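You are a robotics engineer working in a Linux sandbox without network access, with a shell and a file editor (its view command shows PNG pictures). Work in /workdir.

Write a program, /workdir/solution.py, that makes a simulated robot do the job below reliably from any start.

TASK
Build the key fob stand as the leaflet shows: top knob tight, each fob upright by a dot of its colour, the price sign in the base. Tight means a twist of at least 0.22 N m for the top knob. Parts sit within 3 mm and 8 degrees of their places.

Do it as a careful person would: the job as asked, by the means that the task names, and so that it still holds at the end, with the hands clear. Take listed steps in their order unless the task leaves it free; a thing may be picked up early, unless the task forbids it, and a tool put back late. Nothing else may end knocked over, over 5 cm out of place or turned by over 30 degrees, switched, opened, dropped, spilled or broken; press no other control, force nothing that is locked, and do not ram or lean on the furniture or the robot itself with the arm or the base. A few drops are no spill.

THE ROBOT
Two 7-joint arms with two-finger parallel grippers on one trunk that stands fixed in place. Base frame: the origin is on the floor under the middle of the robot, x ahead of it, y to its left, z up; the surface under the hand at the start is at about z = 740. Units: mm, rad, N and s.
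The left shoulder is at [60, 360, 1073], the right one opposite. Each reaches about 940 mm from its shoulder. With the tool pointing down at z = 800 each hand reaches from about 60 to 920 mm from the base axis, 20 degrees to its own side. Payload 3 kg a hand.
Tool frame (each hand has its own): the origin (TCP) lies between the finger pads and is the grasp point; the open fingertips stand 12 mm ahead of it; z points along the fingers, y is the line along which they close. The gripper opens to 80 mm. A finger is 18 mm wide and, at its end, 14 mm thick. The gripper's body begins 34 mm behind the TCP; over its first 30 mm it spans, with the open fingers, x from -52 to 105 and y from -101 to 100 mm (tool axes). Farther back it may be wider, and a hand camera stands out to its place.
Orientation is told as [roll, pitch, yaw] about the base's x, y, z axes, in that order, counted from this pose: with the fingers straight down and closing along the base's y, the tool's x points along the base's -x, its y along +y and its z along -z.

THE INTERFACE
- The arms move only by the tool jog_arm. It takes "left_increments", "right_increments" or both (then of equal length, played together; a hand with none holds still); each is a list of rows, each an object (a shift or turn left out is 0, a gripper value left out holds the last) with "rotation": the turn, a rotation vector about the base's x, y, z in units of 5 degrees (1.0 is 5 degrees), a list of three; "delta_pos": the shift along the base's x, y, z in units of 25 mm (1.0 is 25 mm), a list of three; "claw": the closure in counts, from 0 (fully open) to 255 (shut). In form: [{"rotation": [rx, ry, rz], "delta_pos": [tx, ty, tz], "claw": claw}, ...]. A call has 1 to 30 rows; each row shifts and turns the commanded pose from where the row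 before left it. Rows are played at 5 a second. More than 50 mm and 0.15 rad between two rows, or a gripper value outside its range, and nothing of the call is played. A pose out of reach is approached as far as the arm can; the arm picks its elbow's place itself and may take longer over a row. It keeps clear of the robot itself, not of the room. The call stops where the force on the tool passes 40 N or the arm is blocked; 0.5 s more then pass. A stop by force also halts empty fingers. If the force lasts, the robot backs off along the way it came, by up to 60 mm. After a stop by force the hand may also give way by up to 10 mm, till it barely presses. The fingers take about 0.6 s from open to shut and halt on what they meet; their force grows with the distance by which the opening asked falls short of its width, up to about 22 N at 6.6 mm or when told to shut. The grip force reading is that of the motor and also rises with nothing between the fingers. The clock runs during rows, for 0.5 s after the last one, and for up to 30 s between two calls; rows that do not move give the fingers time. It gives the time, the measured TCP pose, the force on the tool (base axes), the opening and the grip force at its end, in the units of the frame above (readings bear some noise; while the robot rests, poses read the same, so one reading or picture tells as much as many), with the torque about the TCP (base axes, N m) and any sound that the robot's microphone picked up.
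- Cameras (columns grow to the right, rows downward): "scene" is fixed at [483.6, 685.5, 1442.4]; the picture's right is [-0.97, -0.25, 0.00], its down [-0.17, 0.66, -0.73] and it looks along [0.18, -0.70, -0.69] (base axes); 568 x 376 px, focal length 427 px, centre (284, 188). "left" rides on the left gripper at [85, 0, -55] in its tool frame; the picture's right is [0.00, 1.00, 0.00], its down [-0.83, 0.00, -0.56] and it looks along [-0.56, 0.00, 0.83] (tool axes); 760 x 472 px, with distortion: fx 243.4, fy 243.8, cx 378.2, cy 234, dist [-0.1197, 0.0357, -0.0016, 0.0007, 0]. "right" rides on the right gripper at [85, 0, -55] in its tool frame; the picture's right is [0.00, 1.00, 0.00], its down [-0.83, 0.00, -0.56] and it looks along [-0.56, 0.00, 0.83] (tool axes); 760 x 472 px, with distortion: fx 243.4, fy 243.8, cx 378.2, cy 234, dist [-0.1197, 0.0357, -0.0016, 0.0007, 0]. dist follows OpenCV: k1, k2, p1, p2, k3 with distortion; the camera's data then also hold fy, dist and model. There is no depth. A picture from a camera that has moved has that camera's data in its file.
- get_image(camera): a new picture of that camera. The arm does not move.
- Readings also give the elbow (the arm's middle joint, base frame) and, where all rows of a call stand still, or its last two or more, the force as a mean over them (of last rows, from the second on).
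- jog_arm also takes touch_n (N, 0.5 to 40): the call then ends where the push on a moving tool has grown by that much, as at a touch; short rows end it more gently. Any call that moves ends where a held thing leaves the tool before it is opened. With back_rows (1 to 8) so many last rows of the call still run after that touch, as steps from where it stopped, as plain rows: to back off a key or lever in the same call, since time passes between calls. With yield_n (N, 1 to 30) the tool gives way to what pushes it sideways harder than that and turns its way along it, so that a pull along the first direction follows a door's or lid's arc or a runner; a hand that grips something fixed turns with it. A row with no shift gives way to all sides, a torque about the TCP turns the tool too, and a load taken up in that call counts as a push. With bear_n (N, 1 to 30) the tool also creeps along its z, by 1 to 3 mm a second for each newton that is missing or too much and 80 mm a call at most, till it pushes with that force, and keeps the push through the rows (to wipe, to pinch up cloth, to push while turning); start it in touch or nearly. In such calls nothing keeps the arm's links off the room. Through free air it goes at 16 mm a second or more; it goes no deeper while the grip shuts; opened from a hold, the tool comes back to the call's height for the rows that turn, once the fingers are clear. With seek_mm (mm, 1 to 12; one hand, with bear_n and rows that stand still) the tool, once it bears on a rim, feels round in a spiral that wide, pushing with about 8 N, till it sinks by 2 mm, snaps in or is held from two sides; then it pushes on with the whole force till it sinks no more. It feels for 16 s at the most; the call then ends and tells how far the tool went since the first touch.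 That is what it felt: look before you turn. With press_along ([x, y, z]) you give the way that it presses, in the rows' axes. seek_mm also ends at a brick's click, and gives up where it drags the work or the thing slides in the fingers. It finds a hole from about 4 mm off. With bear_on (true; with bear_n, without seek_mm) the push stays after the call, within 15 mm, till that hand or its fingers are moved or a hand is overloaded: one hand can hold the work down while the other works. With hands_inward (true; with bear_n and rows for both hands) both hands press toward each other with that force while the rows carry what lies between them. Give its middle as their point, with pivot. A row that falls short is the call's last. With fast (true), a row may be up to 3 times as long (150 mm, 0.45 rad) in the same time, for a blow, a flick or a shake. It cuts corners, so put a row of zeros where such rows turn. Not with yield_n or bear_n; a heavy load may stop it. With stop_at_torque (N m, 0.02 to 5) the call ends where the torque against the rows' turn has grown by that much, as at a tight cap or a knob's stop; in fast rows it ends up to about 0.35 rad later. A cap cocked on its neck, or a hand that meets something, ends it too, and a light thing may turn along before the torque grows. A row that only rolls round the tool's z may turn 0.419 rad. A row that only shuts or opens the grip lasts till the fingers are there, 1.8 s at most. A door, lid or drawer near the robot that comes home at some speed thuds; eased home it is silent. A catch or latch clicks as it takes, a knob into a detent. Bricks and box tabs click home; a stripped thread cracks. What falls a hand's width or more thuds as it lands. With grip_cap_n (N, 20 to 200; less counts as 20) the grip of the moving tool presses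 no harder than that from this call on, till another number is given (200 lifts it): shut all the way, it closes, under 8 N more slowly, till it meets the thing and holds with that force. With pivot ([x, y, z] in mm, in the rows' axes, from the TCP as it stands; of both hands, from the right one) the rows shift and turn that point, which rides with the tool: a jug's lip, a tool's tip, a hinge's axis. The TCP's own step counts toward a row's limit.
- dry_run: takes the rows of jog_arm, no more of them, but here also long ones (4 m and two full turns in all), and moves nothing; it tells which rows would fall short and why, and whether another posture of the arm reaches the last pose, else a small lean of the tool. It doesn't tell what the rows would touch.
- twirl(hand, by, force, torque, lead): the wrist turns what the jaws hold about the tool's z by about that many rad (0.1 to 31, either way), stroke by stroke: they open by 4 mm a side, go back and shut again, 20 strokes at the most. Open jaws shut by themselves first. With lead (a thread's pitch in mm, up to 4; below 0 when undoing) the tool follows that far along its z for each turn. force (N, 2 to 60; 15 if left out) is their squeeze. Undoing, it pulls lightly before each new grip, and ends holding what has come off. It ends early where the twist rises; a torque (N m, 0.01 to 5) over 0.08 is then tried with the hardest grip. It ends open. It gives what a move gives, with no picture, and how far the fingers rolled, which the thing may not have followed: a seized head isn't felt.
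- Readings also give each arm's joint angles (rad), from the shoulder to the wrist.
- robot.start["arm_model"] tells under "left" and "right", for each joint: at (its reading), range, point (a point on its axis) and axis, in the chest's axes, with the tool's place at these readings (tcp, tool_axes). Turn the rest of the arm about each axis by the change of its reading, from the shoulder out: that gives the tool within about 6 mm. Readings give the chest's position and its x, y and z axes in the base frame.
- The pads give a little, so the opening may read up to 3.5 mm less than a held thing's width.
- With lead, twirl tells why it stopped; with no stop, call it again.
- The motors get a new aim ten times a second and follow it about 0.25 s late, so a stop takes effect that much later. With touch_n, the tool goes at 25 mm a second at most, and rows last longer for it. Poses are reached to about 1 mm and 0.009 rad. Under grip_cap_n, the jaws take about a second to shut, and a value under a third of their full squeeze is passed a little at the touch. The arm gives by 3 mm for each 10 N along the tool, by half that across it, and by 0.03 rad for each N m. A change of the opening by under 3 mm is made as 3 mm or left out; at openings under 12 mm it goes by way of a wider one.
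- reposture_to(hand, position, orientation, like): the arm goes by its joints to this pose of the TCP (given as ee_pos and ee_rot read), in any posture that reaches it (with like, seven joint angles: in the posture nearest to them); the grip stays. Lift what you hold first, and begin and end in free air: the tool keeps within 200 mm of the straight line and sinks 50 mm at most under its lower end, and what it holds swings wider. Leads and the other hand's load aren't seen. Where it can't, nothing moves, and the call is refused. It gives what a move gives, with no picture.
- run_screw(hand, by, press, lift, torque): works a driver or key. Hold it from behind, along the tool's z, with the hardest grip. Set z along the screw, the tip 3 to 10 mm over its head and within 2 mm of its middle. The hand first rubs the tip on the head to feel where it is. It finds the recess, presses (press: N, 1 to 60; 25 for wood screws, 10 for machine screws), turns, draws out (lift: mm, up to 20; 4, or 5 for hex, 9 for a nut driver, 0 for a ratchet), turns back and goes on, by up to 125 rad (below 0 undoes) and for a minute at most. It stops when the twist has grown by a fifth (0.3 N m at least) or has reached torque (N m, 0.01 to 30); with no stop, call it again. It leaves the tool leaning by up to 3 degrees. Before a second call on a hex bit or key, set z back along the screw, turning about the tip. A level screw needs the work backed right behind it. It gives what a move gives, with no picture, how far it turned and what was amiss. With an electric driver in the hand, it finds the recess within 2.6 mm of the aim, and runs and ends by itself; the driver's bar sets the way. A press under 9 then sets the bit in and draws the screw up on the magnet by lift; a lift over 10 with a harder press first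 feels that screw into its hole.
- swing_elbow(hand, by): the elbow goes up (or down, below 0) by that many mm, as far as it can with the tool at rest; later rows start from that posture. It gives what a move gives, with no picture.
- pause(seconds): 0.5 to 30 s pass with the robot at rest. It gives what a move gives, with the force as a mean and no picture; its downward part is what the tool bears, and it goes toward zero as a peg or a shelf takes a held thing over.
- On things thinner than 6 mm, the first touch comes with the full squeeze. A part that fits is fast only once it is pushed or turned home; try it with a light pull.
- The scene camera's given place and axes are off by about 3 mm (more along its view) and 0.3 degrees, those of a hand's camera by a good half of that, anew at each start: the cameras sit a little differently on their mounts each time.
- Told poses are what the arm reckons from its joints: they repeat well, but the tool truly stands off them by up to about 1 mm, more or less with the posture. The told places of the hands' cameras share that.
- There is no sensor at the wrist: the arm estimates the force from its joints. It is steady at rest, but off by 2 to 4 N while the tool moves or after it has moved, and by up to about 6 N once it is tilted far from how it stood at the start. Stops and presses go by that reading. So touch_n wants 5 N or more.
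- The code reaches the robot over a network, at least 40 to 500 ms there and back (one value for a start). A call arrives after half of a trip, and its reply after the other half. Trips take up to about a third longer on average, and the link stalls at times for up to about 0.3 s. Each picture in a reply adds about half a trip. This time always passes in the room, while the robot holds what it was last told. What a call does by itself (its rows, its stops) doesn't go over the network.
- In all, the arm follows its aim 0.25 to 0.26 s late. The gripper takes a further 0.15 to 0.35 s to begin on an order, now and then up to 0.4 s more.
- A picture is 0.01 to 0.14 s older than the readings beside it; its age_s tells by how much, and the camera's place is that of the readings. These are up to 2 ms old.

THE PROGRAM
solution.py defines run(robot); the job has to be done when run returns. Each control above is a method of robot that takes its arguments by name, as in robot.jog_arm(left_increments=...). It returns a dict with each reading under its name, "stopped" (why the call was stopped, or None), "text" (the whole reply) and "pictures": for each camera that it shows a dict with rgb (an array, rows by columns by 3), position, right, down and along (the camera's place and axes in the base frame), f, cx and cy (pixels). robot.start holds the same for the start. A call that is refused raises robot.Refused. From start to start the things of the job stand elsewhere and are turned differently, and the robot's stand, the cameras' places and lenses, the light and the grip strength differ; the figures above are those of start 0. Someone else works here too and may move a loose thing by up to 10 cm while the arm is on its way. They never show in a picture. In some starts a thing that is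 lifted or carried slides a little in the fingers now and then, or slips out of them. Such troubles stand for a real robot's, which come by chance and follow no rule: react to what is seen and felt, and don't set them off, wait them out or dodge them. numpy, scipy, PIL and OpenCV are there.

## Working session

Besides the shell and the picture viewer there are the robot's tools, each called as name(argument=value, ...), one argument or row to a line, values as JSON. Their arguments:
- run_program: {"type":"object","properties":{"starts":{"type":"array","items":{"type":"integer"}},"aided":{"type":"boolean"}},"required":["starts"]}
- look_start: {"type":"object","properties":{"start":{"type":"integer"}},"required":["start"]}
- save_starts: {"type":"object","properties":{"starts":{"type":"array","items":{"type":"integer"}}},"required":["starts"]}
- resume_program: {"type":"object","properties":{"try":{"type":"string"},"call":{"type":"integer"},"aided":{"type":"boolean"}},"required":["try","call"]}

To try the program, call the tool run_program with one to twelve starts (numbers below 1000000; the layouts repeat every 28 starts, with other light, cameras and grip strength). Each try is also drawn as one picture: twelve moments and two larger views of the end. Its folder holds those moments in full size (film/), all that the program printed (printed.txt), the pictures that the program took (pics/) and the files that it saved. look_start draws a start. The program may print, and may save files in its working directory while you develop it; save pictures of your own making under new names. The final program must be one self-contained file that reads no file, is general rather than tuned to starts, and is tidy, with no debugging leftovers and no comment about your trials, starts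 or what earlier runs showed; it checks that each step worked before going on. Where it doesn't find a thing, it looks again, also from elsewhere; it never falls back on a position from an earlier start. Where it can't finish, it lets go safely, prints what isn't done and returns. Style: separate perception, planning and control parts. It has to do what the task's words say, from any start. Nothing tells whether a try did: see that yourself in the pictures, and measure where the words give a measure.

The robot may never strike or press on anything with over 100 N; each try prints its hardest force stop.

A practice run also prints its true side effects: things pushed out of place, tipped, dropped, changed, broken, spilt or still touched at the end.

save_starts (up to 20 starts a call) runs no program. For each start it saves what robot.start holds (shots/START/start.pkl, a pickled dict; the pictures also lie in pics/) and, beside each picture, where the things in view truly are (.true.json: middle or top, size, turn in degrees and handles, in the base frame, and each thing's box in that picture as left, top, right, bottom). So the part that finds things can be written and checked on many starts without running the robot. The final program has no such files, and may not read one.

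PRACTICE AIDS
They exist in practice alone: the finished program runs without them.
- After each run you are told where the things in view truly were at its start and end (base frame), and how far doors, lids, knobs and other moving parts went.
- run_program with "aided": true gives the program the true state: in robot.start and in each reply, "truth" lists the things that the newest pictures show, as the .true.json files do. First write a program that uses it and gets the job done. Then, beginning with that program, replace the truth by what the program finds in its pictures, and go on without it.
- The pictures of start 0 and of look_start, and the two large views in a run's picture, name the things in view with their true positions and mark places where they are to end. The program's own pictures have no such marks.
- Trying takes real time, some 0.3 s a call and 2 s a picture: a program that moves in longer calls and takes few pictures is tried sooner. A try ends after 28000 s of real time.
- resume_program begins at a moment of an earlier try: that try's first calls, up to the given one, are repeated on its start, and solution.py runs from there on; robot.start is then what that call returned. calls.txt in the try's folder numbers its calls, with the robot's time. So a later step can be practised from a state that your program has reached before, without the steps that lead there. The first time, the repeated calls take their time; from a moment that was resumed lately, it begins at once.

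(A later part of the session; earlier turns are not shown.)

run_program(
  starts=[200,201,202,203,204,205,206,207,208,209,210,211],
)

```text
start 200: the program ran to its end; ended at 1167 s after 484 calls; force stops 0; side effects: none; picture: runs/060_start200/film.png
truly, at the start (base frame, mm): stand base middle [745.0, 139.0, 847.0], turned -125.0 degrees; short sleeve middle [607.0, 387.0, 750.0], turned 144.0 degrees; long sleeve middle [622.0, 316.0, 767.0], turned 110.0 degrees; orange sleeve middle [563.0, 71.0, 762.0], turned 125.0 degrees; large tier middle [785.0, 428.0, 755.0], turned 78.0 degrees; small tier middle [838.0, -64.0, 755.0], turned -163.0 degrees; red key fob middle [611.0, -89.0, 778.0], turned -84.0 degrees; blue key fob middle [617.0, -150.0, 778.0], turned -84.0 degrees; red key fob middle [651.0, -85.0, 778.0], turned -84.0 degrees; blue key fob middle [657.0, -146.0, 778.0], turned -84.0 degrees; red key fob middle [691.0, -81.0, 778.0], turned -84.0 degrees; blue key fob middle [697.0, -142.0, 778.0], turned -84.0 degrees; red key fob middle [731.0, -76.0, 778.0], turned -84.0 degrees; blue key fob middle [737.0, -138.0, 778.0], turned -84.0 degrees; green key fob middle [624.0, -212.0, 778.0], turned -84.0 degrees; green key fob middle [664.0, -208.0, 778.0], turned -84.0 degrees
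truly, at the end (base frame, mm): stand base middle [683.0, 88.0, 847.0], turned 26.0 degrees; long sleeve middle [669.0, 115.0, 841.0], turned -104.0 degrees; orange sleeve middle [669.0, 114.0, 920.0], turned -89.0 degrees; large tier middle [670.0, 115.0, 799.0], turned -154.0 degrees; small tier middle [670.0, 115.0, 883.0], turned 25.0 degrees; red key fob middle [738.0, 148.0, 822.0], turned 117.0 degrees; blue key fob middle [742.0, 90.0, 822.0], turned 72.0 degrees; red key fob middle [704.0, 47.0, 822.0], turned 26.0 degrees; blue key fob middle [695.0, 187.0, 822.0], turned -19.0 degrees; red key fob middle [636.0, 183.0, 822.0], turned -154.0 degrees; blue key fob middle [598.0, 139.0, 822.0], turned 71.0 degrees; red key fob middle [602.0, 81.0, 822.0], turned -64.0 degrees; blue key fob middle [645.0, 43.0, 822.0], turned -19.0 degrees; green key fob middle [706.0, 132.0, 906.0], turned 115.0 degrees; green key fob middle [634.0, 98.0, 906.0], turned -65.0 degrees; green key fob middle [687.0, 79.0, 906.0], turned -155.0 degrees
[484] The key fob stand is built.
calls 484 pics 75 sim 1166.7 real 1326 heard [39, 59]

start 201: the program ran to its end; ended at 1308 s after 590 calls; force stops 0; side effects: none; picture: runs/060_start201/film.png
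truly, at the start (base frame, mm): stand base middle [816.0, -79.0, 847.0], turned -101.0 degrees; short sleeve middle [683.0, -11.0, 750.0], turned -109.0 degrees; long sleeve middle [807.0, 309.0, 767.0], turned -42.0 degrees; orange sleeve middle [655.0, -121.0, 762.0], turned -128.0 degrees; large tier middle [906.0, 130.0, 755.0], turned -170.0 degrees; small tier middle [877.0, -255.0, 755.0], turned -172.0 degrees; red key fob middle [666.0, -230.0, 778.0], turned -99.0 degrees; blue key fob middle [656.0, -291.0, 778.0], turned -99.0 degrees; red key fob middle [705.0, -236.0, 778.0], turned -99.0 degrees; blue key fob middle [695.0, -297.0, 778.0], turned -99.0 degrees; red key fob middle [745.0, -243.0, 778.0], turned -99.0 degrees; blue key fob middle [735.0, -304.0, 778.0], turned -99.0 degrees; red key fob middle [784.0, -249.0, 778.0], turned -99.0 degrees; blue key fob middle [774.0, -310.0, 778.0], turned -99.0 degrees; green key fob middle [646.0, -352.0, 778.0], turned -99.0 degrees; green key fob middle [685.0, -359.0, 778.0], turned -99.0 degrees
truly, at the end (base frame, mm): stand base middle [793.0, 140.0, 847.0], turned -28.0 degrees; long sleeve middle [807.0, 166.0, 841.0], turned -40.0 degrees; orange sleeve middle [806.0, 166.0, 920.0], turned -50.0 degrees; large tier middle [807.0, 166.0, 799.0], turned -118.0 degrees; small tier middle [806.0, 166.0, 883.0], turned -118.0 degrees; red key fob middle [739.0, 201.0, 822.0], turned -118.0 degrees; blue key fob middle [784.0, 239.0, 822.0], turned -162.0 degrees; red key fob middle [874.0, 131.0, 822.0], turned -118.0 degrees; blue key fob middle [879.0, 188.0, 822.0], turned -73.0 degrees; red key fob middle [771.0, 99.0, 822.0], turned 152.0 degrees; blue key fob middle [829.0, 94.0,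 822.0], turned -163.0 degrees; red key fob middle [841.0, 233.0, 822.0], turned 152.0 degrees; blue key fob middle [734.0, 144.0, 822.0], turned -73.0 degrees; green key fob middle [787.0, 131.0, 906.0], turned -29.0 degrees; green key fob middle [841.0, 147.0, 906.0], turned -118.0 degrees; green key fob middle [825.0, 201.0, 906.0], turned -28.0 degrees
[562] holder is not where it was.
[590] The key fob stand is built.
calls 590 pics 90 sim 1307.9 real 1506 heard [39, 94]

start 202: the program ran to its end; ended at 1215 s after 565 calls; force stops 0; side effects: none; picture: runs/060_start202/film.png
truly, at the start (base frame, mm): stand base middle [759.0, 83.0, 847.0], turned -97.0 degrees; short sleeve middle [657.0, 229.0, 750.0], turned -155.0 degrees; long sleeve middle [914.0, 144.0, 767.0], turned 80.0 degrees; orange sleeve middle [584.0, 25.0, 762.0], turned 164.0 degrees; large tier middle [763.0, 379.0, 755.0], turned -87.0 degrees; small tier middle [842.0, -92.0, 755.0], turned -167.0 degrees; red key fob middle [610.0, -100.0, 778.0], turned -87.0 degrees; blue key fob middle [613.0, -162.0, 778.0], turned -87.0 degrees; red key fob middle [650.0, -98.0, 778.0], turned -87.0 degrees; blue key fob middle [653.0, -160.0, 778.0], turned -87.0 degrees; red key fob middle [690.0, -96.0, 778.0], turned -87.0 degrees; blue key fob middle [693.0, -158.0, 778.0], turned -87.0 degrees; red key fob middle [730.0, -94.0, 778.0], turned -87.0 degrees; blue key fob middle [733.0, -156.0, 778.0], turned -87.0 degrees; green key fob middle [616.0, -224.0, 778.0], turned -87.0 degrees; green key fob middle [656.0, -222.0, 778.0], turned -87.0 degrees
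truly, at the end (base frame, mm): stand base middle [690.0, 75.0, 847.0], turned 16.0 degrees; long sleeve middle [681.0, 104.0, 841.0], turned -145.0 degrees; orange sleeve middle [681.0, 104.0, 920.0], turned -90.0 degrees; large tier middle [681.0, 103.0, 799.0], turned 16.0 degrees; small tier middle [681.0, 104.0, 883.0], turned -74.0 degrees; red key fob middle [754.0, 125.0, 822.0], turned 106.0 degrees; blue key fob middle [748.0, 67.0, 822.0], turned 61.0 degrees; red key fob middle [702.0, 30.0, 822.0], turned 16.0 degrees; blue key fob middle [718.0, 171.0, 822.0], turned -29.0 degrees; red key fob middle [608.0, 82.0, 822.0], turned 106.0 degrees; blue key fob middle [614.0, 140.0, 822.0], turned 61.0 degrees; red key fob middle [660.0, 177.0, 822.0], turned -164.0 degrees; blue key fob middle [645.0, 37.0, 822.0], turned -29.0 degrees; green key fob middle [720.0, 114.0, 906.0], turned 106.0 degrees; green key fob middle [643.0, 93.0, 906.0], turned -74.0 degrees; green key fob middle [671.0, 143.0, 906.0], turned 16.0 degrees
[215] base is not where it was.
[565] The key fob stand is built.
calls 565 pics 84 sim 1214.5 real 1368 heard [37, 57]

start 203: the program ran to its end; ended at 1232 s after 551 calls; force stops 0; side effects: none; picture: runs/060_start203/film.png
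truly, at the start (base frame, mm): stand base middle [677.0, 181.0, 847.0], turned -64.0 degrees; short sleeve middle [527.0, 73.0, 750.0], turned 137.0 degrees; long sleeve middle [506.0, 318.0, 767.0], turned -113.0 degrees; orange sleeve middle [430.0, 385.0, 762.0], turned -177.0 degrees; large tier middle [656.0, 476.0, 755.0], turned -106.0 degrees; small tier middle [843.0, 7.0, 755.0], turned -6.0 degrees; red key fob middle [587.0, -61.0, 778.0], turned -75.0 degrees; blue key fob middle [603.0, -121.0, 778.0], turned -75.0 degrees; red key fob middle [626.0, -51.0, 778.0], turned -75.0 degrees; blue key fob middle [641.0, -111.0, 778.0], turned -75.0 degrees; red key fob middle [664.0, -41.0, 778.0], turned -75.0 degrees; blue key fob middle [680.0, -101.0, 778.0], turned -75.0 degrees; red key fob middle [703.0, -31.0, 778.0], turned -75.0 degrees; blue key fob middle [719.0, -91.0, 778.0], turned -75.0 degrees; green key fob middle [619.0, -181.0, 778.0], turned -75.0 degrees; green key fob middle [657.0, -171.0, 778.0], turned -75.0 degrees
truly, at the end (base frame, mm): stand base middle [547.0, 233.0, 847.0], turned -77.0 degrees; long sleeve middle [576.0, 240.0, 841.0], turned -127.0 degrees; orange sleeve middle [576.0, 240.0, 920.0], turned 166.0 degrees; large tier middle [576.0, 240.0, 799.0], turned -77.0 degrees; small tier middle [576.0, 240.0, 883.0], turned 13.0 degrees; red key fob middle [559.0, 314.0, 822.0], turned -167.0 degrees; blue key fob middle [616.0, 305.0, 822.0], turned 148.0 degrees; red key fob middle [503.0, 222.0, 822.0], turned 103.0 degrees; blue key fob middle [536.0, 175.0, 822.0], turned 148.0 degrees; red key fob middle [650.0, 257.0, 822.0], turned 103.0 degrees; blue key fob middle [641.0, 200.0, 822.0], turned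 58.0 degrees; red key fob middle [594.0, 166.0, 822.0], turned 13.0 degrees; blue key fob middle [511.0, 279.0, 822.0], turned -122.0 degrees; green key fob middle [567.0, 280.0, 906.0], turned -167.0 degrees; green key fob middle [615.0, 249.0, 906.0], turned 103.0 degrees; green key fob middle [537.0, 232.0, 906.0], turned 103.0 degrees
[259] red fob has slipped from the fingers.
[551] The key fob stand is built.
calls 551 pics 82 sim 1232.0 real 1432 heard [38, 60]

start 204: the program ran to its end; ended at 1309 s after 522 calls; force stops 0; side effects: none; picture: runs/060_start204/film.png
truly, at the start (base frame, mm): stand base middle [767.0, -10.0, 847.0], turned -93.0 degrees; short sleeve middle [593.0, -47.0, 750.0], turned 86.0 degrees; long sleeve middle [618.0, 67.0, 767.0], turned -37.0 degrees; orange sleeve middle [677.0, 170.0, 762.0], turned -14.0 degrees; large tier middle [846.0, 207.0, 755.0], turned 82.0 degrees; small tier middle [894.0, -218.0, 755.0], turned 10.0 degrees; red key fob middle [608.0, -167.0, 778.0], turned -98.0 degrees; blue key fob middle [599.0, -228.0, 778.0], turned -98.0 degrees; red key fob middle [647.0, -172.0, 778.0], turned -98.0 degrees; blue key fob middle [639.0, -234.0, 778.0], turned -98.0 degrees; red key fob middle [687.0, -178.0, 778.0], turned -98.0 degrees; blue key fob middle [678.0, -239.0, 778.0], turned -98.0 degrees; red key fob middle [727.0, -183.0, 778.0], turned -98.0 degrees; blue key fob middle [718.0, -245.0, 778.0], turned -98.0 degrees; green key fob middle [591.0, -289.0, 778.0], turned -98.0 degrees; green key fob middle [630.0, -295.0, 778.0], turned -98.0 degrees
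truly, at the end (base frame, mm): stand base middle [707.0, -9.0, 847.0], turned 9.0 degrees; long sleeve middle [703.0, 20.0, 841.0], turned 76.0 degrees; orange sleeve middle [703.0, 20.0, 920.0], turned 83.0 degrees; large tier middle [703.0, 21.0, 799.0], turned -172.0 degrees; small tier middle [703.0, 21.0, 883.0], turned -172.0 degrees; red key fob middle [779.0, 32.0, 822.0], turned 98.0 degrees; blue key fob middle [658.0, -40.0, 822.0], turned -37.0 degrees; red key fob middle [692.0, 96.0, 822.0], turned -172.0 degrees; blue key fob middle [764.0, -25.0, 822.0], turned -127.0 degrees; red key fob middle [628.0, 10.0, 822.0], turned 98.0 degrees; blue key fob middle [643.0, 67.0, 822.0], turned 53.0 degrees; red key fob middle [714.0, -54.0, 822.0], turned -172.0 degrees; blue key fob middle [749.0, 81.0, 822.0], turned -37.0 degrees; green key fob middle [743.0, 27.0, 906.0], turned 99.0 degrees; green key fob middle [697.0, 60.0, 906.0], turned 8.0 degrees; green key fob middle [708.0, -19.0, 906.0], turned -172.0 degrees
[205] base is not where it was.
[522] The key fob stand is built.
calls 522 pics 82 sim 1308.6 real 1456 heard [37, 67]

start 205: the program ran to its end; ended at 1129 s after 562 calls; force stops 0; side effects: none; picture: runs/060_start205/film.png
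truly, at the start (base frame, mm): stand base middle [726.0, -55.0, 847.0], turned -100.0 degrees; short sleeve middle [575.0, 98.0, 750.0], turned -51.0 degrees; long sleeve middle [854.0, 60.0, 767.0], turned -64.0 degrees; orange sleeve middle [615.0, 240.0, 762.0], turned -22.0 degrees; large tier middle [826.0, 234.0, 755.0], turned -35.0 degrees; small tier middle [762.0, -245.0, 755.0], turned -8.0 degrees; red key fob middle [537.0, -202.0, 778.0], turned -105.0 degrees; blue key fob middle [521.0, -262.0, 778.0], turned -105.0 degrees; red key fob middle [576.0, -212.0, 778.0], turned -105.0 degrees; blue key fob middle [560.0, -272.0, 778.0], turned -105.0 degrees; red key fob middle [614.0, -223.0, 778.0], turned -105.0 degrees; blue key fob middle [598.0, -283.0, 778.0], turned -105.0 degrees; red key fob middle [653.0, -233.0, 778.0], turned -105.0 degrees; blue key fob middle [637.0, -293.0, 778.0], turned -105.0 degrees; green key fob middle [505.0, -322.0, 778.0], turned -105.0 degrees; green key fob middle [544.0, -332.0, 778.0], turned -105.0 degrees
truly, at the end (base frame, mm): stand base middle [711.0, -37.0, 847.0], turned -121.0 degrees; long sleeve middle [737.0, -52.0, 841.0], turned -95.0 degrees; orange sleeve middle [737.0, -53.0, 920.0], turned -37.0 degrees; large tier middle [737.0, -52.0, 799.0], turned -31.0 degrees; small tier middle [737.0, -53.0, 883.0], turned -31.0 degrees; red key fob middle [776.0, 13.0, 822.0], turned 149.0 degrees; blue key fob middle [756.0, -126.0, 822.0], turned 14.0 degrees; red key fob middle [698.0, -117.0, 822.0], turned 149.0 degrees; blue key fob middle [663.0, -71.0, 822.0], turned -76.0 degrees; red key fob middle [672.0, -13.0, 822.0], turned -121.0 degrees; blue key fob middle [811.0, -34.0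, 822.0], turned -76.0 degrees; red key fob middle [802.0, -91.0, 822.0], turned -121.0 degrees; blue key fob middle [718.0, 21.0, 822.0], turned 14.0 degrees; green key fob middle [771.0, -74.0, 906.0], turned 58.0 degrees; green key fob middle [758.0, -18.0, 906.0], turned 149.0 degrees; green key fob middle [703.0, -32.0, 906.0], turned 59.0 degrees
[54] large tier has slipped from the fingers.
[562] The key fob stand is built.
calls 562 pics 81 sim 1129.2 real 1373 heard [37, 78]

start 206: the program ran to its end; ended at 1248 s after 575 calls; force stops 0; side effects: none; picture: runs/060_start206/film.png
truly, at the start (base frame, mm): stand base middle [859.0, 67.0, 847.0], turned -107.0 degrees; short sleeve middle [647.0, 448.0, 750.0], turned -8.0 degrees; long sleeve middle [675.0, -64.0, 767.0], turned -6.0 degrees; orange sleeve middle [680.0, 78.0, 762.0], turned -28.0 degrees; large tier middle [826.0, 340.0, 755.0], turned 122.0 degrees; small tier middle [910.0, -126.0, 755.0], turned -76.0 degrees; red key fob middle [681.0, -130.0, 778.0], turned -88.0 degrees; blue key fob middle [683.0, -192.0, 778.0], turned -88.0 degrees; red key fob middle [721.0, -129.0, 778.0], turned -88.0 degrees; blue key fob middle [723.0, -191.0, 778.0], turned -88.0 degrees; red key fob middle [761.0, -127.0, 778.0], turned -88.0 degrees; blue key fob middle [763.0, -189.0, 778.0], turned -88.0 degrees; red key fob middle [801.0, -126.0, 778.0], turned -88.0 degrees; blue key fob middle [803.0, -188.0, 778.0], turned -88.0 degrees; green key fob middle [685.0, -254.0, 778.0], turned -88.0 degrees; green key fob middle [725.0, -253.0, 778.0], turned -88.0 degrees
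truly, at the end (base frame, mm): stand base middle [740.0, 41.0, 847.0], turned 11.0 degrees; long sleeve middle [734.0, 71.0, 841.0], turned -127.0 degrees; orange sleeve middle [734.0, 71.0, 920.0], turned 87.0 degrees; large tier middle [734.0, 71.0, 799.0], turned -169.0 degrees; small tier middle [734.0, 70.0, 883.0], turned 10.0 degrees; red key fob middle [808.0, 85.0, 822.0], turned 101.0 degrees; blue key fob middle [671.0, 113.0, 822.0], turned -124.0 degrees; red key fob middle [748.0, -4.0, 822.0], turned 11.0 degrees; blue key fob middle [777.0, 133.0, 822.0], turned -34.0 degrees; red key fob middle [659.0, 56.0, 822.0], turned -80.0 degrees; blue key fob middle [797.0, 28.0, 822.0], turned 56.0 degrees; red key fob middle [720.0, 145.0, 822.0], turned -169.0 degrees; blue key fob middle [692.0, 8.0, 822.0], turned -34.0 degrees; green key fob middle [741.0, 31.0, 906.0], turned 10.0 degrees; green key fob middle [695.0, 63.0, 906.0], turned 100.0 degrees; green key fob middle [773.0, 77.0, 906.0], turned 100.0 degrees
[575] The key fob stand is built.
calls 575 pics 81 sim 1247.8 real 1523 heard [40, 65]

start 207: the program ran to its end; ended at 997 s after 457 calls; force stops 0; side effects: none; picture: runs/060_start207/film.png
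truly, at the start (base frame, mm): stand base middle [738.0, 17.0, 847.0], turned 130.0 degrees; short sleeve middle [550.0, 107.0, 750.0], turned 2.0 degrees; long sleeve middle [542.0, 197.0, 767.0], turned 139.0 degrees; orange sleeve middle [577.0, 335.0, 762.0], turned -133.0 degrees; large tier middle [850.0, 268.0, 755.0], turned 72.0 degrees; small tier middle [776.0, -198.0, 755.0], turned -175.0 degrees; red key fob middle [552.0, -173.0, 778.0], turned -94.0 degrees; blue key fob middle [547.0, -235.0, 778.0], turned -94.0 degrees; red key fob middle [592.0, -176.0, 778.0], turned -94.0 degrees; blue key fob middle [587.0, -238.0, 778.0], turned -94.0 degrees; red key fob middle [631.0, -179.0, 778.0], turned -94.0 degrees; blue key fob middle [627.0, -241.0, 778.0], turned -94.0 degrees; red key fob middle [671.0, -182.0, 778.0], turned -94.0 degrees; blue key fob middle [666.0, -244.0, 778.0], turned -94.0 degrees; green key fob middle [542.0, -297.0, 778.0], turned -94.0 degrees; green key fob middle [582.0, -300.0, 778.0], turned -94.0 degrees
truly, at the end (base frame, mm): stand base middle [678.0, -6.0, 847.0], turned -46.0 degrees; long sleeve middle [699.0, 14.0, 841.0], turned -42.0 degrees; orange sleeve middle [699.0, 14.0, 920.0], turned 14.0 degrees; large tier middle [699.0, 15.0, 799.0], turned -136.0 degrees; small tier middle [699.0, 15.0, 883.0], turned 44.0 degrees; red key fob middle [753.0, 68.0, 822.0], turned 134.0 degrees; blue key fob middle [775.0, 13.0, 822.0], turned 89.0 degrees; red key fob middle [752.0, -40.0, 822.0], turned -136.0 degrees; blue key fob middle [700.0, 90.0, 822.0], turned -1.0 degrees; red key fob middle [644.0, -39.0, 822.0], turned 134.0 degrees; blue key fob middle [623.0, 15.0, 822.0], turned 89.0 degrees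; red key fob middle [646.0, 69.0, 822.0], turned -136.0 degrees; blue key fob middle [698.0, -62.0, 822.0], turned 179.0 degrees; green key fob middle [671.0, -13.0, 906.0], turned -46.0 degrees; green key fob middle [728.0, 42.0, 906.0], turned 133.0 degrees; green key fob middle [727.0, -14.0, 906.0], turned -136.0 degrees
[457] The key fob stand is built.
calls 457 pics 73 sim 996.6 real 1215 heard [37, 60]

start 208: the program ran to its end; ended at 1139 s after 501 calls; force stops 0; side effects: none; picture: runs/060_start208/film.png
truly, at the start (base frame, mm): stand base middle [646.0, -130.0, 847.0], turned -108.0 degrees; short sleeve middle [635.0, -2.0, 750.0], turned 63.0 degrees; long sleeve middle [536.0, 156.0, 767.0], turned 151.0 degrees; orange sleeve middle [529.0, 70.0, 762.0], turned -125.0 degrees; large tier middle [718.0, 159.0, 755.0], turned 164.0 degrees; small tier middle [699.0, -318.0, 755.0], turned -111.0 degrees; red key fob middle [483.0, -269.0, 778.0], turned -101.0 degrees; blue key fob middle [471.0, -330.0, 778.0], turned -101.0 degrees; red key fob middle [522.0, -276.0, 778.0], turned -101.0 degrees; blue key fob middle [511.0, -337.0, 778.0], turned -101.0 degrees; red key fob middle [561.0, -283.0, 778.0], turned -101.0 degrees; blue key fob middle [550.0, -344.0, 778.0], turned -101.0 degrees; red key fob middle [601.0, -291.0, 778.0], turned -101.0 degrees; blue key fob middle [589.0, -352.0, 778.0], turned -101.0 degrees; green key fob middle [460.0, -390.0, 778.0], turned -101.0 degrees; green key fob middle [499.0, -398.0, 778.0], turned -101.0 degrees
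truly, at the end (base frame, mm): stand base middle [694.0, -122.0, 847.0], turned 41.0 degrees; long sleeve middle [674.0, -99.0, 841.0], turned -64.0 degrees; orange sleeve middle [675.0, -99.0, 920.0], turned 21.0 degrees; large tier middle [674.0, -99.0, 799.0], turned -49.0 degrees; small tier middle [674.0, -99.0, 883.0], turned 41.0 degrees; red key fob middle [617.0, -149.0, 822.0], turned -48.0 degrees; blue key fob middle [750.0, -103.0, 822.0], turned 86.0 degrees; red key fob middle [731.0, -48.0, 822.0], turned -48.0 degrees; blue key fob middle [670.0, -175.0, 822.0], turned -4.0 degrees; red key fob middle [725.0, -156.0, 822.0], turned 41.0 degrees; blue key fob middle [679.0, -23.0, 822.0], turned -4.0 degrees; red key fob middle [624.0, -42.0, 822.0], turned -139.0 degrees; blue key fob middle [598.0, -94.0, 822.0], turned 86.0 degrees; green key fob middle [648.0, -69.0, 906.0], turned -139.0 degrees; green key fob middle [644.0, -125.0, 906.0], turned 132.0 degrees; green key fob middle [704.0, -72.0, 906.0], turned -49.0 degrees
[54] large tier has slipped from the fingers.
[501] The key fob stand is built.
calls 501 pics 77 sim 1138.8 real 1282 heard [37, 79]

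start 209: the program ran to its end; ended at 1134 s after 502 calls; force stops 0; side effects: none; picture: runs/060_start209/film.png
truly, at the start (base frame, mm): stand base middle [730.0, 114.0, 847.0], turned -90.0 degrees; short sleeve middle [538.0, 440.0, 750.0], turned 177.0 degrees; long sleeve middle [536.0, 242.0, 767.0], turned 36.0 degrees; orange sleeve middle [565.0, 3.0, 762.0], turned -139.0 degrees; large tier middle [734.0, 426.0, 755.0], turned -122.0 degrees; small tier middle [845.0, -50.0, 755.0], turned -81.0 degrees; red key fob middle [578.0, -80.0, 778.0], turned -84.0 degrees; blue key fob middle [584.0, -141.0, 778.0], turned -84.0 degrees; red key fob middle [618.0, -75.0, 778.0], turned -84.0 degrees; blue key fob middle [624.0, -137.0, 778.0], turned -84.0 degrees; red key fob middle [657.0, -71.0, 778.0], turned -84.0 degrees; blue key fob middle [664.0, -133.0, 778.0], turned -84.0 degrees; red key fob middle [697.0, -67.0, 778.0], turned -84.0 degrees; blue key fob middle [704.0, -129.0, 778.0], turned -84.0 degrees; green key fob middle [591.0, -203.0, 778.0], turned -84.0 degrees; green key fob middle [631.0, -199.0, 778.0], turned -84.0 degrees
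truly, at the end (base frame, mm): stand base middle [666.0, 105.0, 847.0], turned 28.0 degrees; long sleeve middle [651.0, 131.0, 841.0], turned 154.0 degrees; orange sleeve middle [651.0, 132.0, 920.0], turned -22.0 degrees; large tier middle [651.0, 132.0, 799.0], turned 28.0 degrees; small tier middle [652.0, 132.0, 883.0], turned 28.0 degrees; red key fob middle [585.0, 95.0, 822.0], turned -62.0 degrees; blue key fob middle [630.0, 58.0, 822.0], turned -17.0 degrees; red key fob middle [688.0, 65.0, 822.0], turned -151.0 degrees; blue key fob middle [673.0, 205.0, 822.0], turned -17.0 degrees; red key fob middle [718.0, 168.0, 822.0], turned -62.0 degrees; blue key fob middle [724.0, 109.0, 822.0], turned -107.0 degrees; red key fob middle [615.0, 198.0, 822.0], turned 28.0 degrees; blue key fob middle [578.0, 154.0, 822.0], turned -107.0 degrees; green key fob middle [670.0, 96.0, 906.0], turned 29.0 degrees; green key fob middle [616.0, 113.0, 906.0], turned -61.0 degrees; green key fob middle [687.0, 151.0, 906.0], turned 119.0 degrees
[502] The key fob stand is built.
calls 502 pics 74 sim 1133.7 real 1339 heard [38, 57]

start 210: the program ran to its end; ended at 1051 s after 478 calls; force stops 0; side effects: none; picture: runs/060_start210/film.png
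truly, at the start (base frame, mm): stand base middle [687.0, 302.0, 847.0], turned -75.0 degrees; short sleeve middle [545.0, 146.0, 750.0], turned -157.0 degrees; long sleeve middle [497.0, 405.0, 767.0], turned -42.0 degrees; orange sleeve middle [482.0, 560.0, 762.0], turned -94.0 degrees; large tier middle [688.0, 574.0, 755.0], turned -103.0 degrees; small tier middle [803.0, 145.0, 755.0], turned 136.0 degrees; red key fob middle [584.0, 80.0, 778.0], turned -78.0 degrees; blue key fob middle [597.0, 19.0, 778.0], turned -78.0 degrees; red key fob middle [623.0, 88.0, 778.0], turned -78.0 degrees; blue key fob middle [636.0, 28.0, 778.0], turned -78.0 degrees; red key fob middle [662.0, 97.0, 778.0], turned -78.0 degrees; blue key fob middle [675.0, 36.0, 778.0], turned -78.0 degrees; red key fob middle [701.0, 105.0, 778.0], turned -78.0 degrees; blue key fob middle [714.0, 44.0, 778.0], turned -78.0 degrees; green key fob middle [610.0, -41.0, 778.0], turned -78.0 degrees; green key fob middle [649.0, -33.0, 778.0], turned -78.0 degrees
truly, at the end (base frame, mm): stand base middle [705.0, 284.0, 847.0], turned -31.0 degrees; long sleeve middle [721.0, 310.0, 841.0], turned 1.0 degrees; orange sleeve middle [721.0, 311.0, 920.0], turned -51.0 degrees; large tier middle [721.0, 310.0, 799.0], turned -32.0 degrees; small tier middle [721.0, 310.0, 883.0], turned 149.0 degrees; red key fob middle [656.0, 351.0, 822.0], turned -121.0 degrees; blue key fob middle [795.0, 328.0, 822.0], turned 103.0 degrees; red key fob middle [681.0, 245.0, 822.0], turned 149.0 degrees; blue key fob middle [738.0, 236.0, 822.0], turned -166.0 degrees; red key fob middle [786.0, 270.0, 822.0], turned -122.0 degrees; blue key fob middle [703.0, 384.0, 822.0], turned 13.0 degrees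; red key fob middle [761.0, 375.0, 822.0], turned -32.0 degrees; blue key fob middle [647.0, 293.0, 822.0], turned -77.0 degrees; green key fob middle [742.0, 345.0, 906.0], turned 149.0 degrees; green key fob middle [686.0, 331.0, 906.0], turned -120.0 degrees; green key fob middle [755.0, 290.0, 906.0], turned 59.0 degrees
[27] short sleeve is not where it was.
[478] The key fob stand is built.
calls 478 pics 78 sim 1051.2 real 1241 heard [53, 74]

start 211: the program ran to its end; ended at 1130 s after 448 calls; force stops 0; side effects: none; picture: runs/060_start211/film.png
truly, at the start (base frame, mm): stand base middle [735.0, 83.0, 847.0], turned 32.0 degrees; short sleeve middle [564.0, 134.0, 750.0], turned -26.0 degrees; long sleeve middle [543.0, 352.0, 767.0], turned 96.0 degrees; orange sleeve middle [808.0, 249.0, 762.0], turned -84.0 degrees; large tier middle [729.0, 429.0, 755.0], turned 160.0 degrees; small tier middle [915.0, -172.0, 755.0], turned 161.0 degrees; red key fob middle [563.0, -74.0, 778.0], turned -90.0 degrees; blue key fob middle [563.0, -136.0, 778.0], turned -90.0 degrees; red key fob middle [603.0, -74.0, 778.0], turned -90.0 degrees; blue key fob middle [603.0, -136.0, 778.0], turned -90.0 degrees; red key fob middle [643.0, -74.0, 778.0], turned -90.0 degrees; blue key fob middle [643.0, -136.0, 778.0], turned -90.0 degrees; red key fob middle [683.0, -74.0, 778.0], turned -90.0 degrees; blue key fob middle [683.0, -136.0, 778.0], turned -90.0 degrees; green key fob middle [564.0, -198.0, 778.0], turned -90.0 degrees; green key fob middle [604.0, -198.0, 778.0], turned -90.0 degrees
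truly, at the end (base frame, mm): stand base middle [623.0, 112.0, 847.0], turned -57.0 degrees; long sleeve middle [648.0, 128.0, 841.0], turned 19.0 degrees; orange sleeve middle [649.0, 129.0, 920.0], turned 174.0 degrees; large tier middle [648.0, 128.0, 799.0], turned 33.0 degrees; small tier middle [648.0, 128.0, 883.0], turned 33.0 degrees; red key fob middle [606.0, 192.0, 822.0], turned -146.0 degrees; blue key fob middle [664.0, 203.0, 822.0], turned 168.0 degrees; red key fob middle [711.0, 170.0, 822.0], turned -57.0 degrees; blue key fob middle [633.0, 53.0, 822.0], turned 168.0 degrees; red key fob middle [690.0, 64.0, 822.0], turned -147.0 degrees; blue key fob middle [574.0, 144.0, 822.0], turned 78.0 degrees; red key fob middle [584.0, 86.0, 822.0], turned -57.0 degrees; blue key fob middle [723.0, 113.0, 822.0], turned 78.0 degrees; green key fob middle [682.0, 150.0, 906.0], turned 123.0 degrees; green key fob middle [626.0, 162.0, 906.0], turned -147.0 degrees; green key fob middle [615.0, 106.0, 906.0], turned -57.0 degrees
[130] knob is not where it was.
[448] The key fob stand is built.
calls 448 pics 74 sim 1129.5 real 1221 heard [38, 63]
```

```bash
cd /workdir && W=200 dev/lg 060_start202 200 225 all; echo ------; W=200 dev/lg 060_start204 190 215 all
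```

```text
200 jog l 1 [750.2 54.7 955.6] [0.1 -0.3 -79.5] F [-0.6 2.2 -0.3] Tz 0.05 w 54.2 
200 = wring [750.5 55.9 956.2 0. 0. -68.9] -> True
201 jog l 6 [750.1 56.2 981.] [-0.2 0. -80.5] F [-0.7 2.6 -0.1] Tz -0.06 w 54.2 
202 jog l 5 [749.7 53.6 990.8] [0.2 -0.3 -80.] F [-0.5 1.8 0.8] Tz -0.03 w 54.2 
203 jog l 11 [652.5 97.7 1073.] [0.3 -0.3 -23.8] F [-0.4 2.1 -0.4] Tz -0.06 w 54.2 
204 pic 34 left
204 fit sits knob pic 34 [752.4 55.2 938.5 -0.3 -0.2 -5.] d [-0.39 1.29 -2.47 -0.35 -0.2 -0.] sup 0.88 pres 0.92
206 = choose -> T(left red fob c9.5 pick[610. -100.2 783. 0 -27. 3.1] place[759.7 130.6 826.4 0. -27. -95.] drop0)
207 jog l 15 [609.8 -100.2 834.3] [0.1 -27.2 3.] F [0. 1.5 0.] Tz -0.04 w 54.2 
208 jog l 1 [609.9 -100.1 834.3] [0.1 -27.1 3.] F [0.1 1.5 -0.1] Tz -0.03 w 42.3 
209 pic 35 left
209 fit refine rack pic 35 [674.3 -157.8 739.3 0.1 0.1 3.4] d [1.14 1.02 -0.65 0.08 0.07 0.32] sup 0.83 pres 0.90
209 fit refine red fob pic 35 [610.9 -99.4 743.3 0.1 0.1 3.] d [0.15 0.1 -0.25 0 0. -0.36] sup 0.81 pres 0.95
210 jog l 1 [610.8 -99.3 834.2] [0.1 -27.1 3.1] F [-0.2 2.4 -0.1] Tz -0.11 w 42.3 
211 jog l 11 {t9} [610.8 -99.9 781.8] [0.1 -27.1 3.1] F [-0.5 0.5 -0.5] Tz -0.04 w 42.3 
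211 = feel [610.9 -99.4 782.3 0. -27. 3.] -> -0.45
212 jog l 1 [610.9 -99.9 782.2] [0.1 -27.1 3.1] F [-0.5 0.4 -0.5] Tz -0.03 w 27.0 
213 jog l 6 [610.8 -99.8 798.2] [0.1 -27.1 3.1] F [0.3 1.2 1.8] Tz -0.22 w 27.0 
214 jog l 25 [759.9 131. 852.8] [0.2 -26.9 -95.] F [-0.7 1. 1.] Tz 0.10 w 27.0 
215 pic 36 left
215 fit refine base pic 36 [749.7 55.2 738.8 0.3 0.2 -4.9] d [-3.32 -0.96 -0.18 0.33 0.16 0.14] sup 0.38 pres 0.84
215 PRINT Trying again, as the base is not where it was.
216 jog l 23 [611.3 -100. 807.2] [-0.2 -26.8 3.1] F [-1. 1. 0.3] Tz 0.01 w 27.0 
217 pic 37 left
217 fit refine rack pic 37 [674.4 -158. 739.8 0.1 0. 3.4] d [0.02 -0.15 0.43 0.14 0.04 0.05] sup 0.84 pres 0.88
217 fit grip_seen red fob pic 37 [611.4 -100. 765.6 -0.2 0.3 3.] d [-0.11 -0.12 -3.05 0.02 0.06 0.01] sup 0.89 pres 
217 fit grip_seen red fob pic 37 [611.5 -100. 765.5 -0.2 0.1 3.1] d [-0.25 -0.12 -3.1 0.01 0.28 0.05] sup 0.89 pres 
218 jog l 1 [610.2 -99.1 807.6] [-0.2 -26.8 3.] F [-0.3 0.4 -0.5] Tz 0.04 w 27.0 
219 jog l 9 {t6.0} [610.1 -100.3 785.8] [0.2 -27.1 2.8] F [-0.4 -0.1 -0.3] Tz 0.07 w 27.0 STOP 9  touch
220 jog l 1 [610.9 -99.2 787.7] [0.2 -27. 2.8] F [0.1 0.8 -0.1] Tz -0.04 w 27.0 
221 jog l 2 {t6.0} [611.1 -99.9 785.7] [0.2 -27.2 2.9] F [1.5 1.7 4.6] Tz -0.16 w 27.0 
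221 = feel [610.5 -99.5 782.7 0. -27.1 2.9] -> 3.03
222 jog l 1 [611. -100. 785.7] [0.2 -27.1 2.8] F [0.7 1.9 -0.8] Tz -0.15 w 41.8 
223 jog l 7 [610. -99.8 830.9] [0.2 -27. 2.8] F [-0.1 1.5 -0.9] Tz -0.17 w 41.8 
224 jog l 4 [611.5 -99.5 834.3] [0.2 -27. 2.8] F [-0.7 1.4 -1.5] Tz -0.06 w 41.8 
224 > find base
------
190 jog r 4 [704.4 -0.9 990.2] [-0.3 -0.2 67.] F [-0.5 -0.5 -1.5] Tz 0.01 w 54.3 
191 jog r 9 [608.8 -52.3 1072.2] [0.1 0.2 29.5] F [0.7 -0.6 -1.5] Tz -0.03 w 54.3 
192 pic 32 right
192 fit sits knob pic 32 [705.7 -0.7 938.3 0.6 0.2 -2.5] d [1.05 -2.62 -1.96 0.62 0.15 -0.] sup 0.90 pres 0.83
194 jog r 15 [389.3 -540. 1079.7] [-0.1 -0.1 0.2] F [-0.8 -0.4 -0.6] Tz 0.12 w 54.3 
196 = choose -> T(left red fob c9.5 pick[606.4 -166.7 783. 0. -27. -8.] place[707.9 76.7 824.7 0. -27. -92.5] drop0)
197 jog l 22 [605.8 -166. 835.4] [0. -26.7 -7.9] F [1.6 0.7 2.6] Tz 0.00 w 49.9 
198 jog l 1 [606.1 -165.7 834.4] [0.1 -26.7 -7.9] F [1.5 0.2 2.1] Tz -0.01 w 41.9 
199 pic 33 left
199 fit refine rack pic 33 [657.9 -236.6 738.5 0 0.3 -8.2] d [0.66 -0.19 -1.47 0.04 0.34 -0.19] sup 0.83 pres 0.88
199 fit refine red fob pic 33 [607.9 -166.7 742.6 0 0.3 -8.5] d [0.57 0.05 -0.3 -0.01 0.01 -0.34] sup 0.76 pres 0.95
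200 jog l 1 [608.3 -166.2 834.3] [0.1 -26.7 -8.4] F [2.6 -2.5 -0.6] Tz 0.08 w 41.9 
201 jog l 11 {t9} [608.3 -166.2 782.2] [0. -26.8 -8.4] F [2.7 -2.5 0.] Tz 0.11 w 41.9 
201 = feel [607.9 -166.7 781.6 0. -27. -8.5] -> 0.63
202 jog l 1 [608.2 -166.1 782.2] [0. -27.1 -8.7] F [1.3 -1.5 0.1] Tz 0.06 w 27.0 
203 jog l 6 [607.7 -166.6 799.1] [0. -27.2 -8.7] F [2.2 0. -1.6] Tz -0.23 w 27.0 
204 jog l 28 [708.4 76.8 851.3] [-0.2 -26.9 -92.3] F [3.3 3.3 -0.9] Tz -0.13 w 27.0 
205 pic 34 left
205 fit refine base pic 34 [701.9 -2.3 738.8 0.4 0.5 -5.8] d [-1.24 -3.9 0.53 0.45 0.5 -3.22] sup 0.27 pres 0.47
205 PRINT Trying again, as the base is not where it was.
206 jog l 28 [608. -166.3 806.3] [0.2 -27. -8.7] F [3.1 -1.7 -0.9] Tz 0.00 w 27.0 
207 pic 35 left
207 fit refine rack pic 35 [658. -237. 738.9 0.1 0.2 -8.1] d [0.12 -0.34 0.36 0.17 0.22 0.11] sup 0.84 pres 0.88
207 fit grip_seen red fob pic 35 [607.4 -166.6 767.5 -0.3 0.3 -8.6] d [0.37 0.45 0.8 0.46 -0.16 0.03] sup 0.90 pres 
207 fit grip_seen red fob pic 35 [607.2 -166.5 767.5 -0.3 1.3 -8.5] d [0.62 0.45 0.8 0.44 -1.14 0.11] sup 0.90 pres 
208 jog l 1 [608. -166.2 806.3] [0.1 -26.9 -8.7] F [2.9 -1.8 -0.9] Tz 0.00 w 27.0 
209 jog l 10 {t6.0} [608.2 -167.2 782.2] [0.4 -27.2 -8.7] F [3.9 0.4 3.] Tz 0.06 w 27.0 STOP 10  touch
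210 jog l 1 [608.4 -167.1 784.2] [0.4 -27.2 -8.7] F [2.2 -1. 0.] Tz 0.13 w 27.0 
211 jog l 2 {t6.0} [608.4 -167.1 782.1] [0.4 -27.2 -8.7] F [1.2 -0.3 2.3] Tz 0.12 w 27.0 STOP 2  touch
211 = feel [608. -167.1 778.7 0.4 -27.2 -8.6] -> 3.40
212 jog l 1 [608.5 -167.1 782.1] [0.4 -27.2 -8.7] F [1.3 -0.3 2.] Tz 0.09 w 42.1 
213 jog l 7 [608.1 -166.9 833.9] [0.4 -27.2 -8.7] F [3.4 -1.7 0.7] Tz -0.05 w 42.1 
213 > find base
215 jog l 21 [676.4 16.6 953.] [0.1 -0.2 -29.1] F [0.2 -0.3 1.2] Tz -0.01 w 42.1 
```

```bash
cd /workdir && wc -l src/*.py && python3 dev/lint.py; diff -r src src_060 && echo same
```

```text
   385 src/a_model.py
   629 src/b_perception.py
   767 src/c_planning.py
   200 src/d_control.py
   459 src/e_job.py
  2440 total
ARITY 1105 lean_of(poses).apply(unit((flange - self.shoulder) * (1, 1, 0)))
ARITY 1132 lean.inv().apply(-pose[:3, 0])
undefined set()
foreign attributes Refused T __annotations__ accumulate all any append argmax argmin as_matrix as_rotvec astype copy default_rng extend fromkeys get inv items join max min permutation pop ravel repeat reshape reverse shape solve sum svd tolist transpose
long []
same
```

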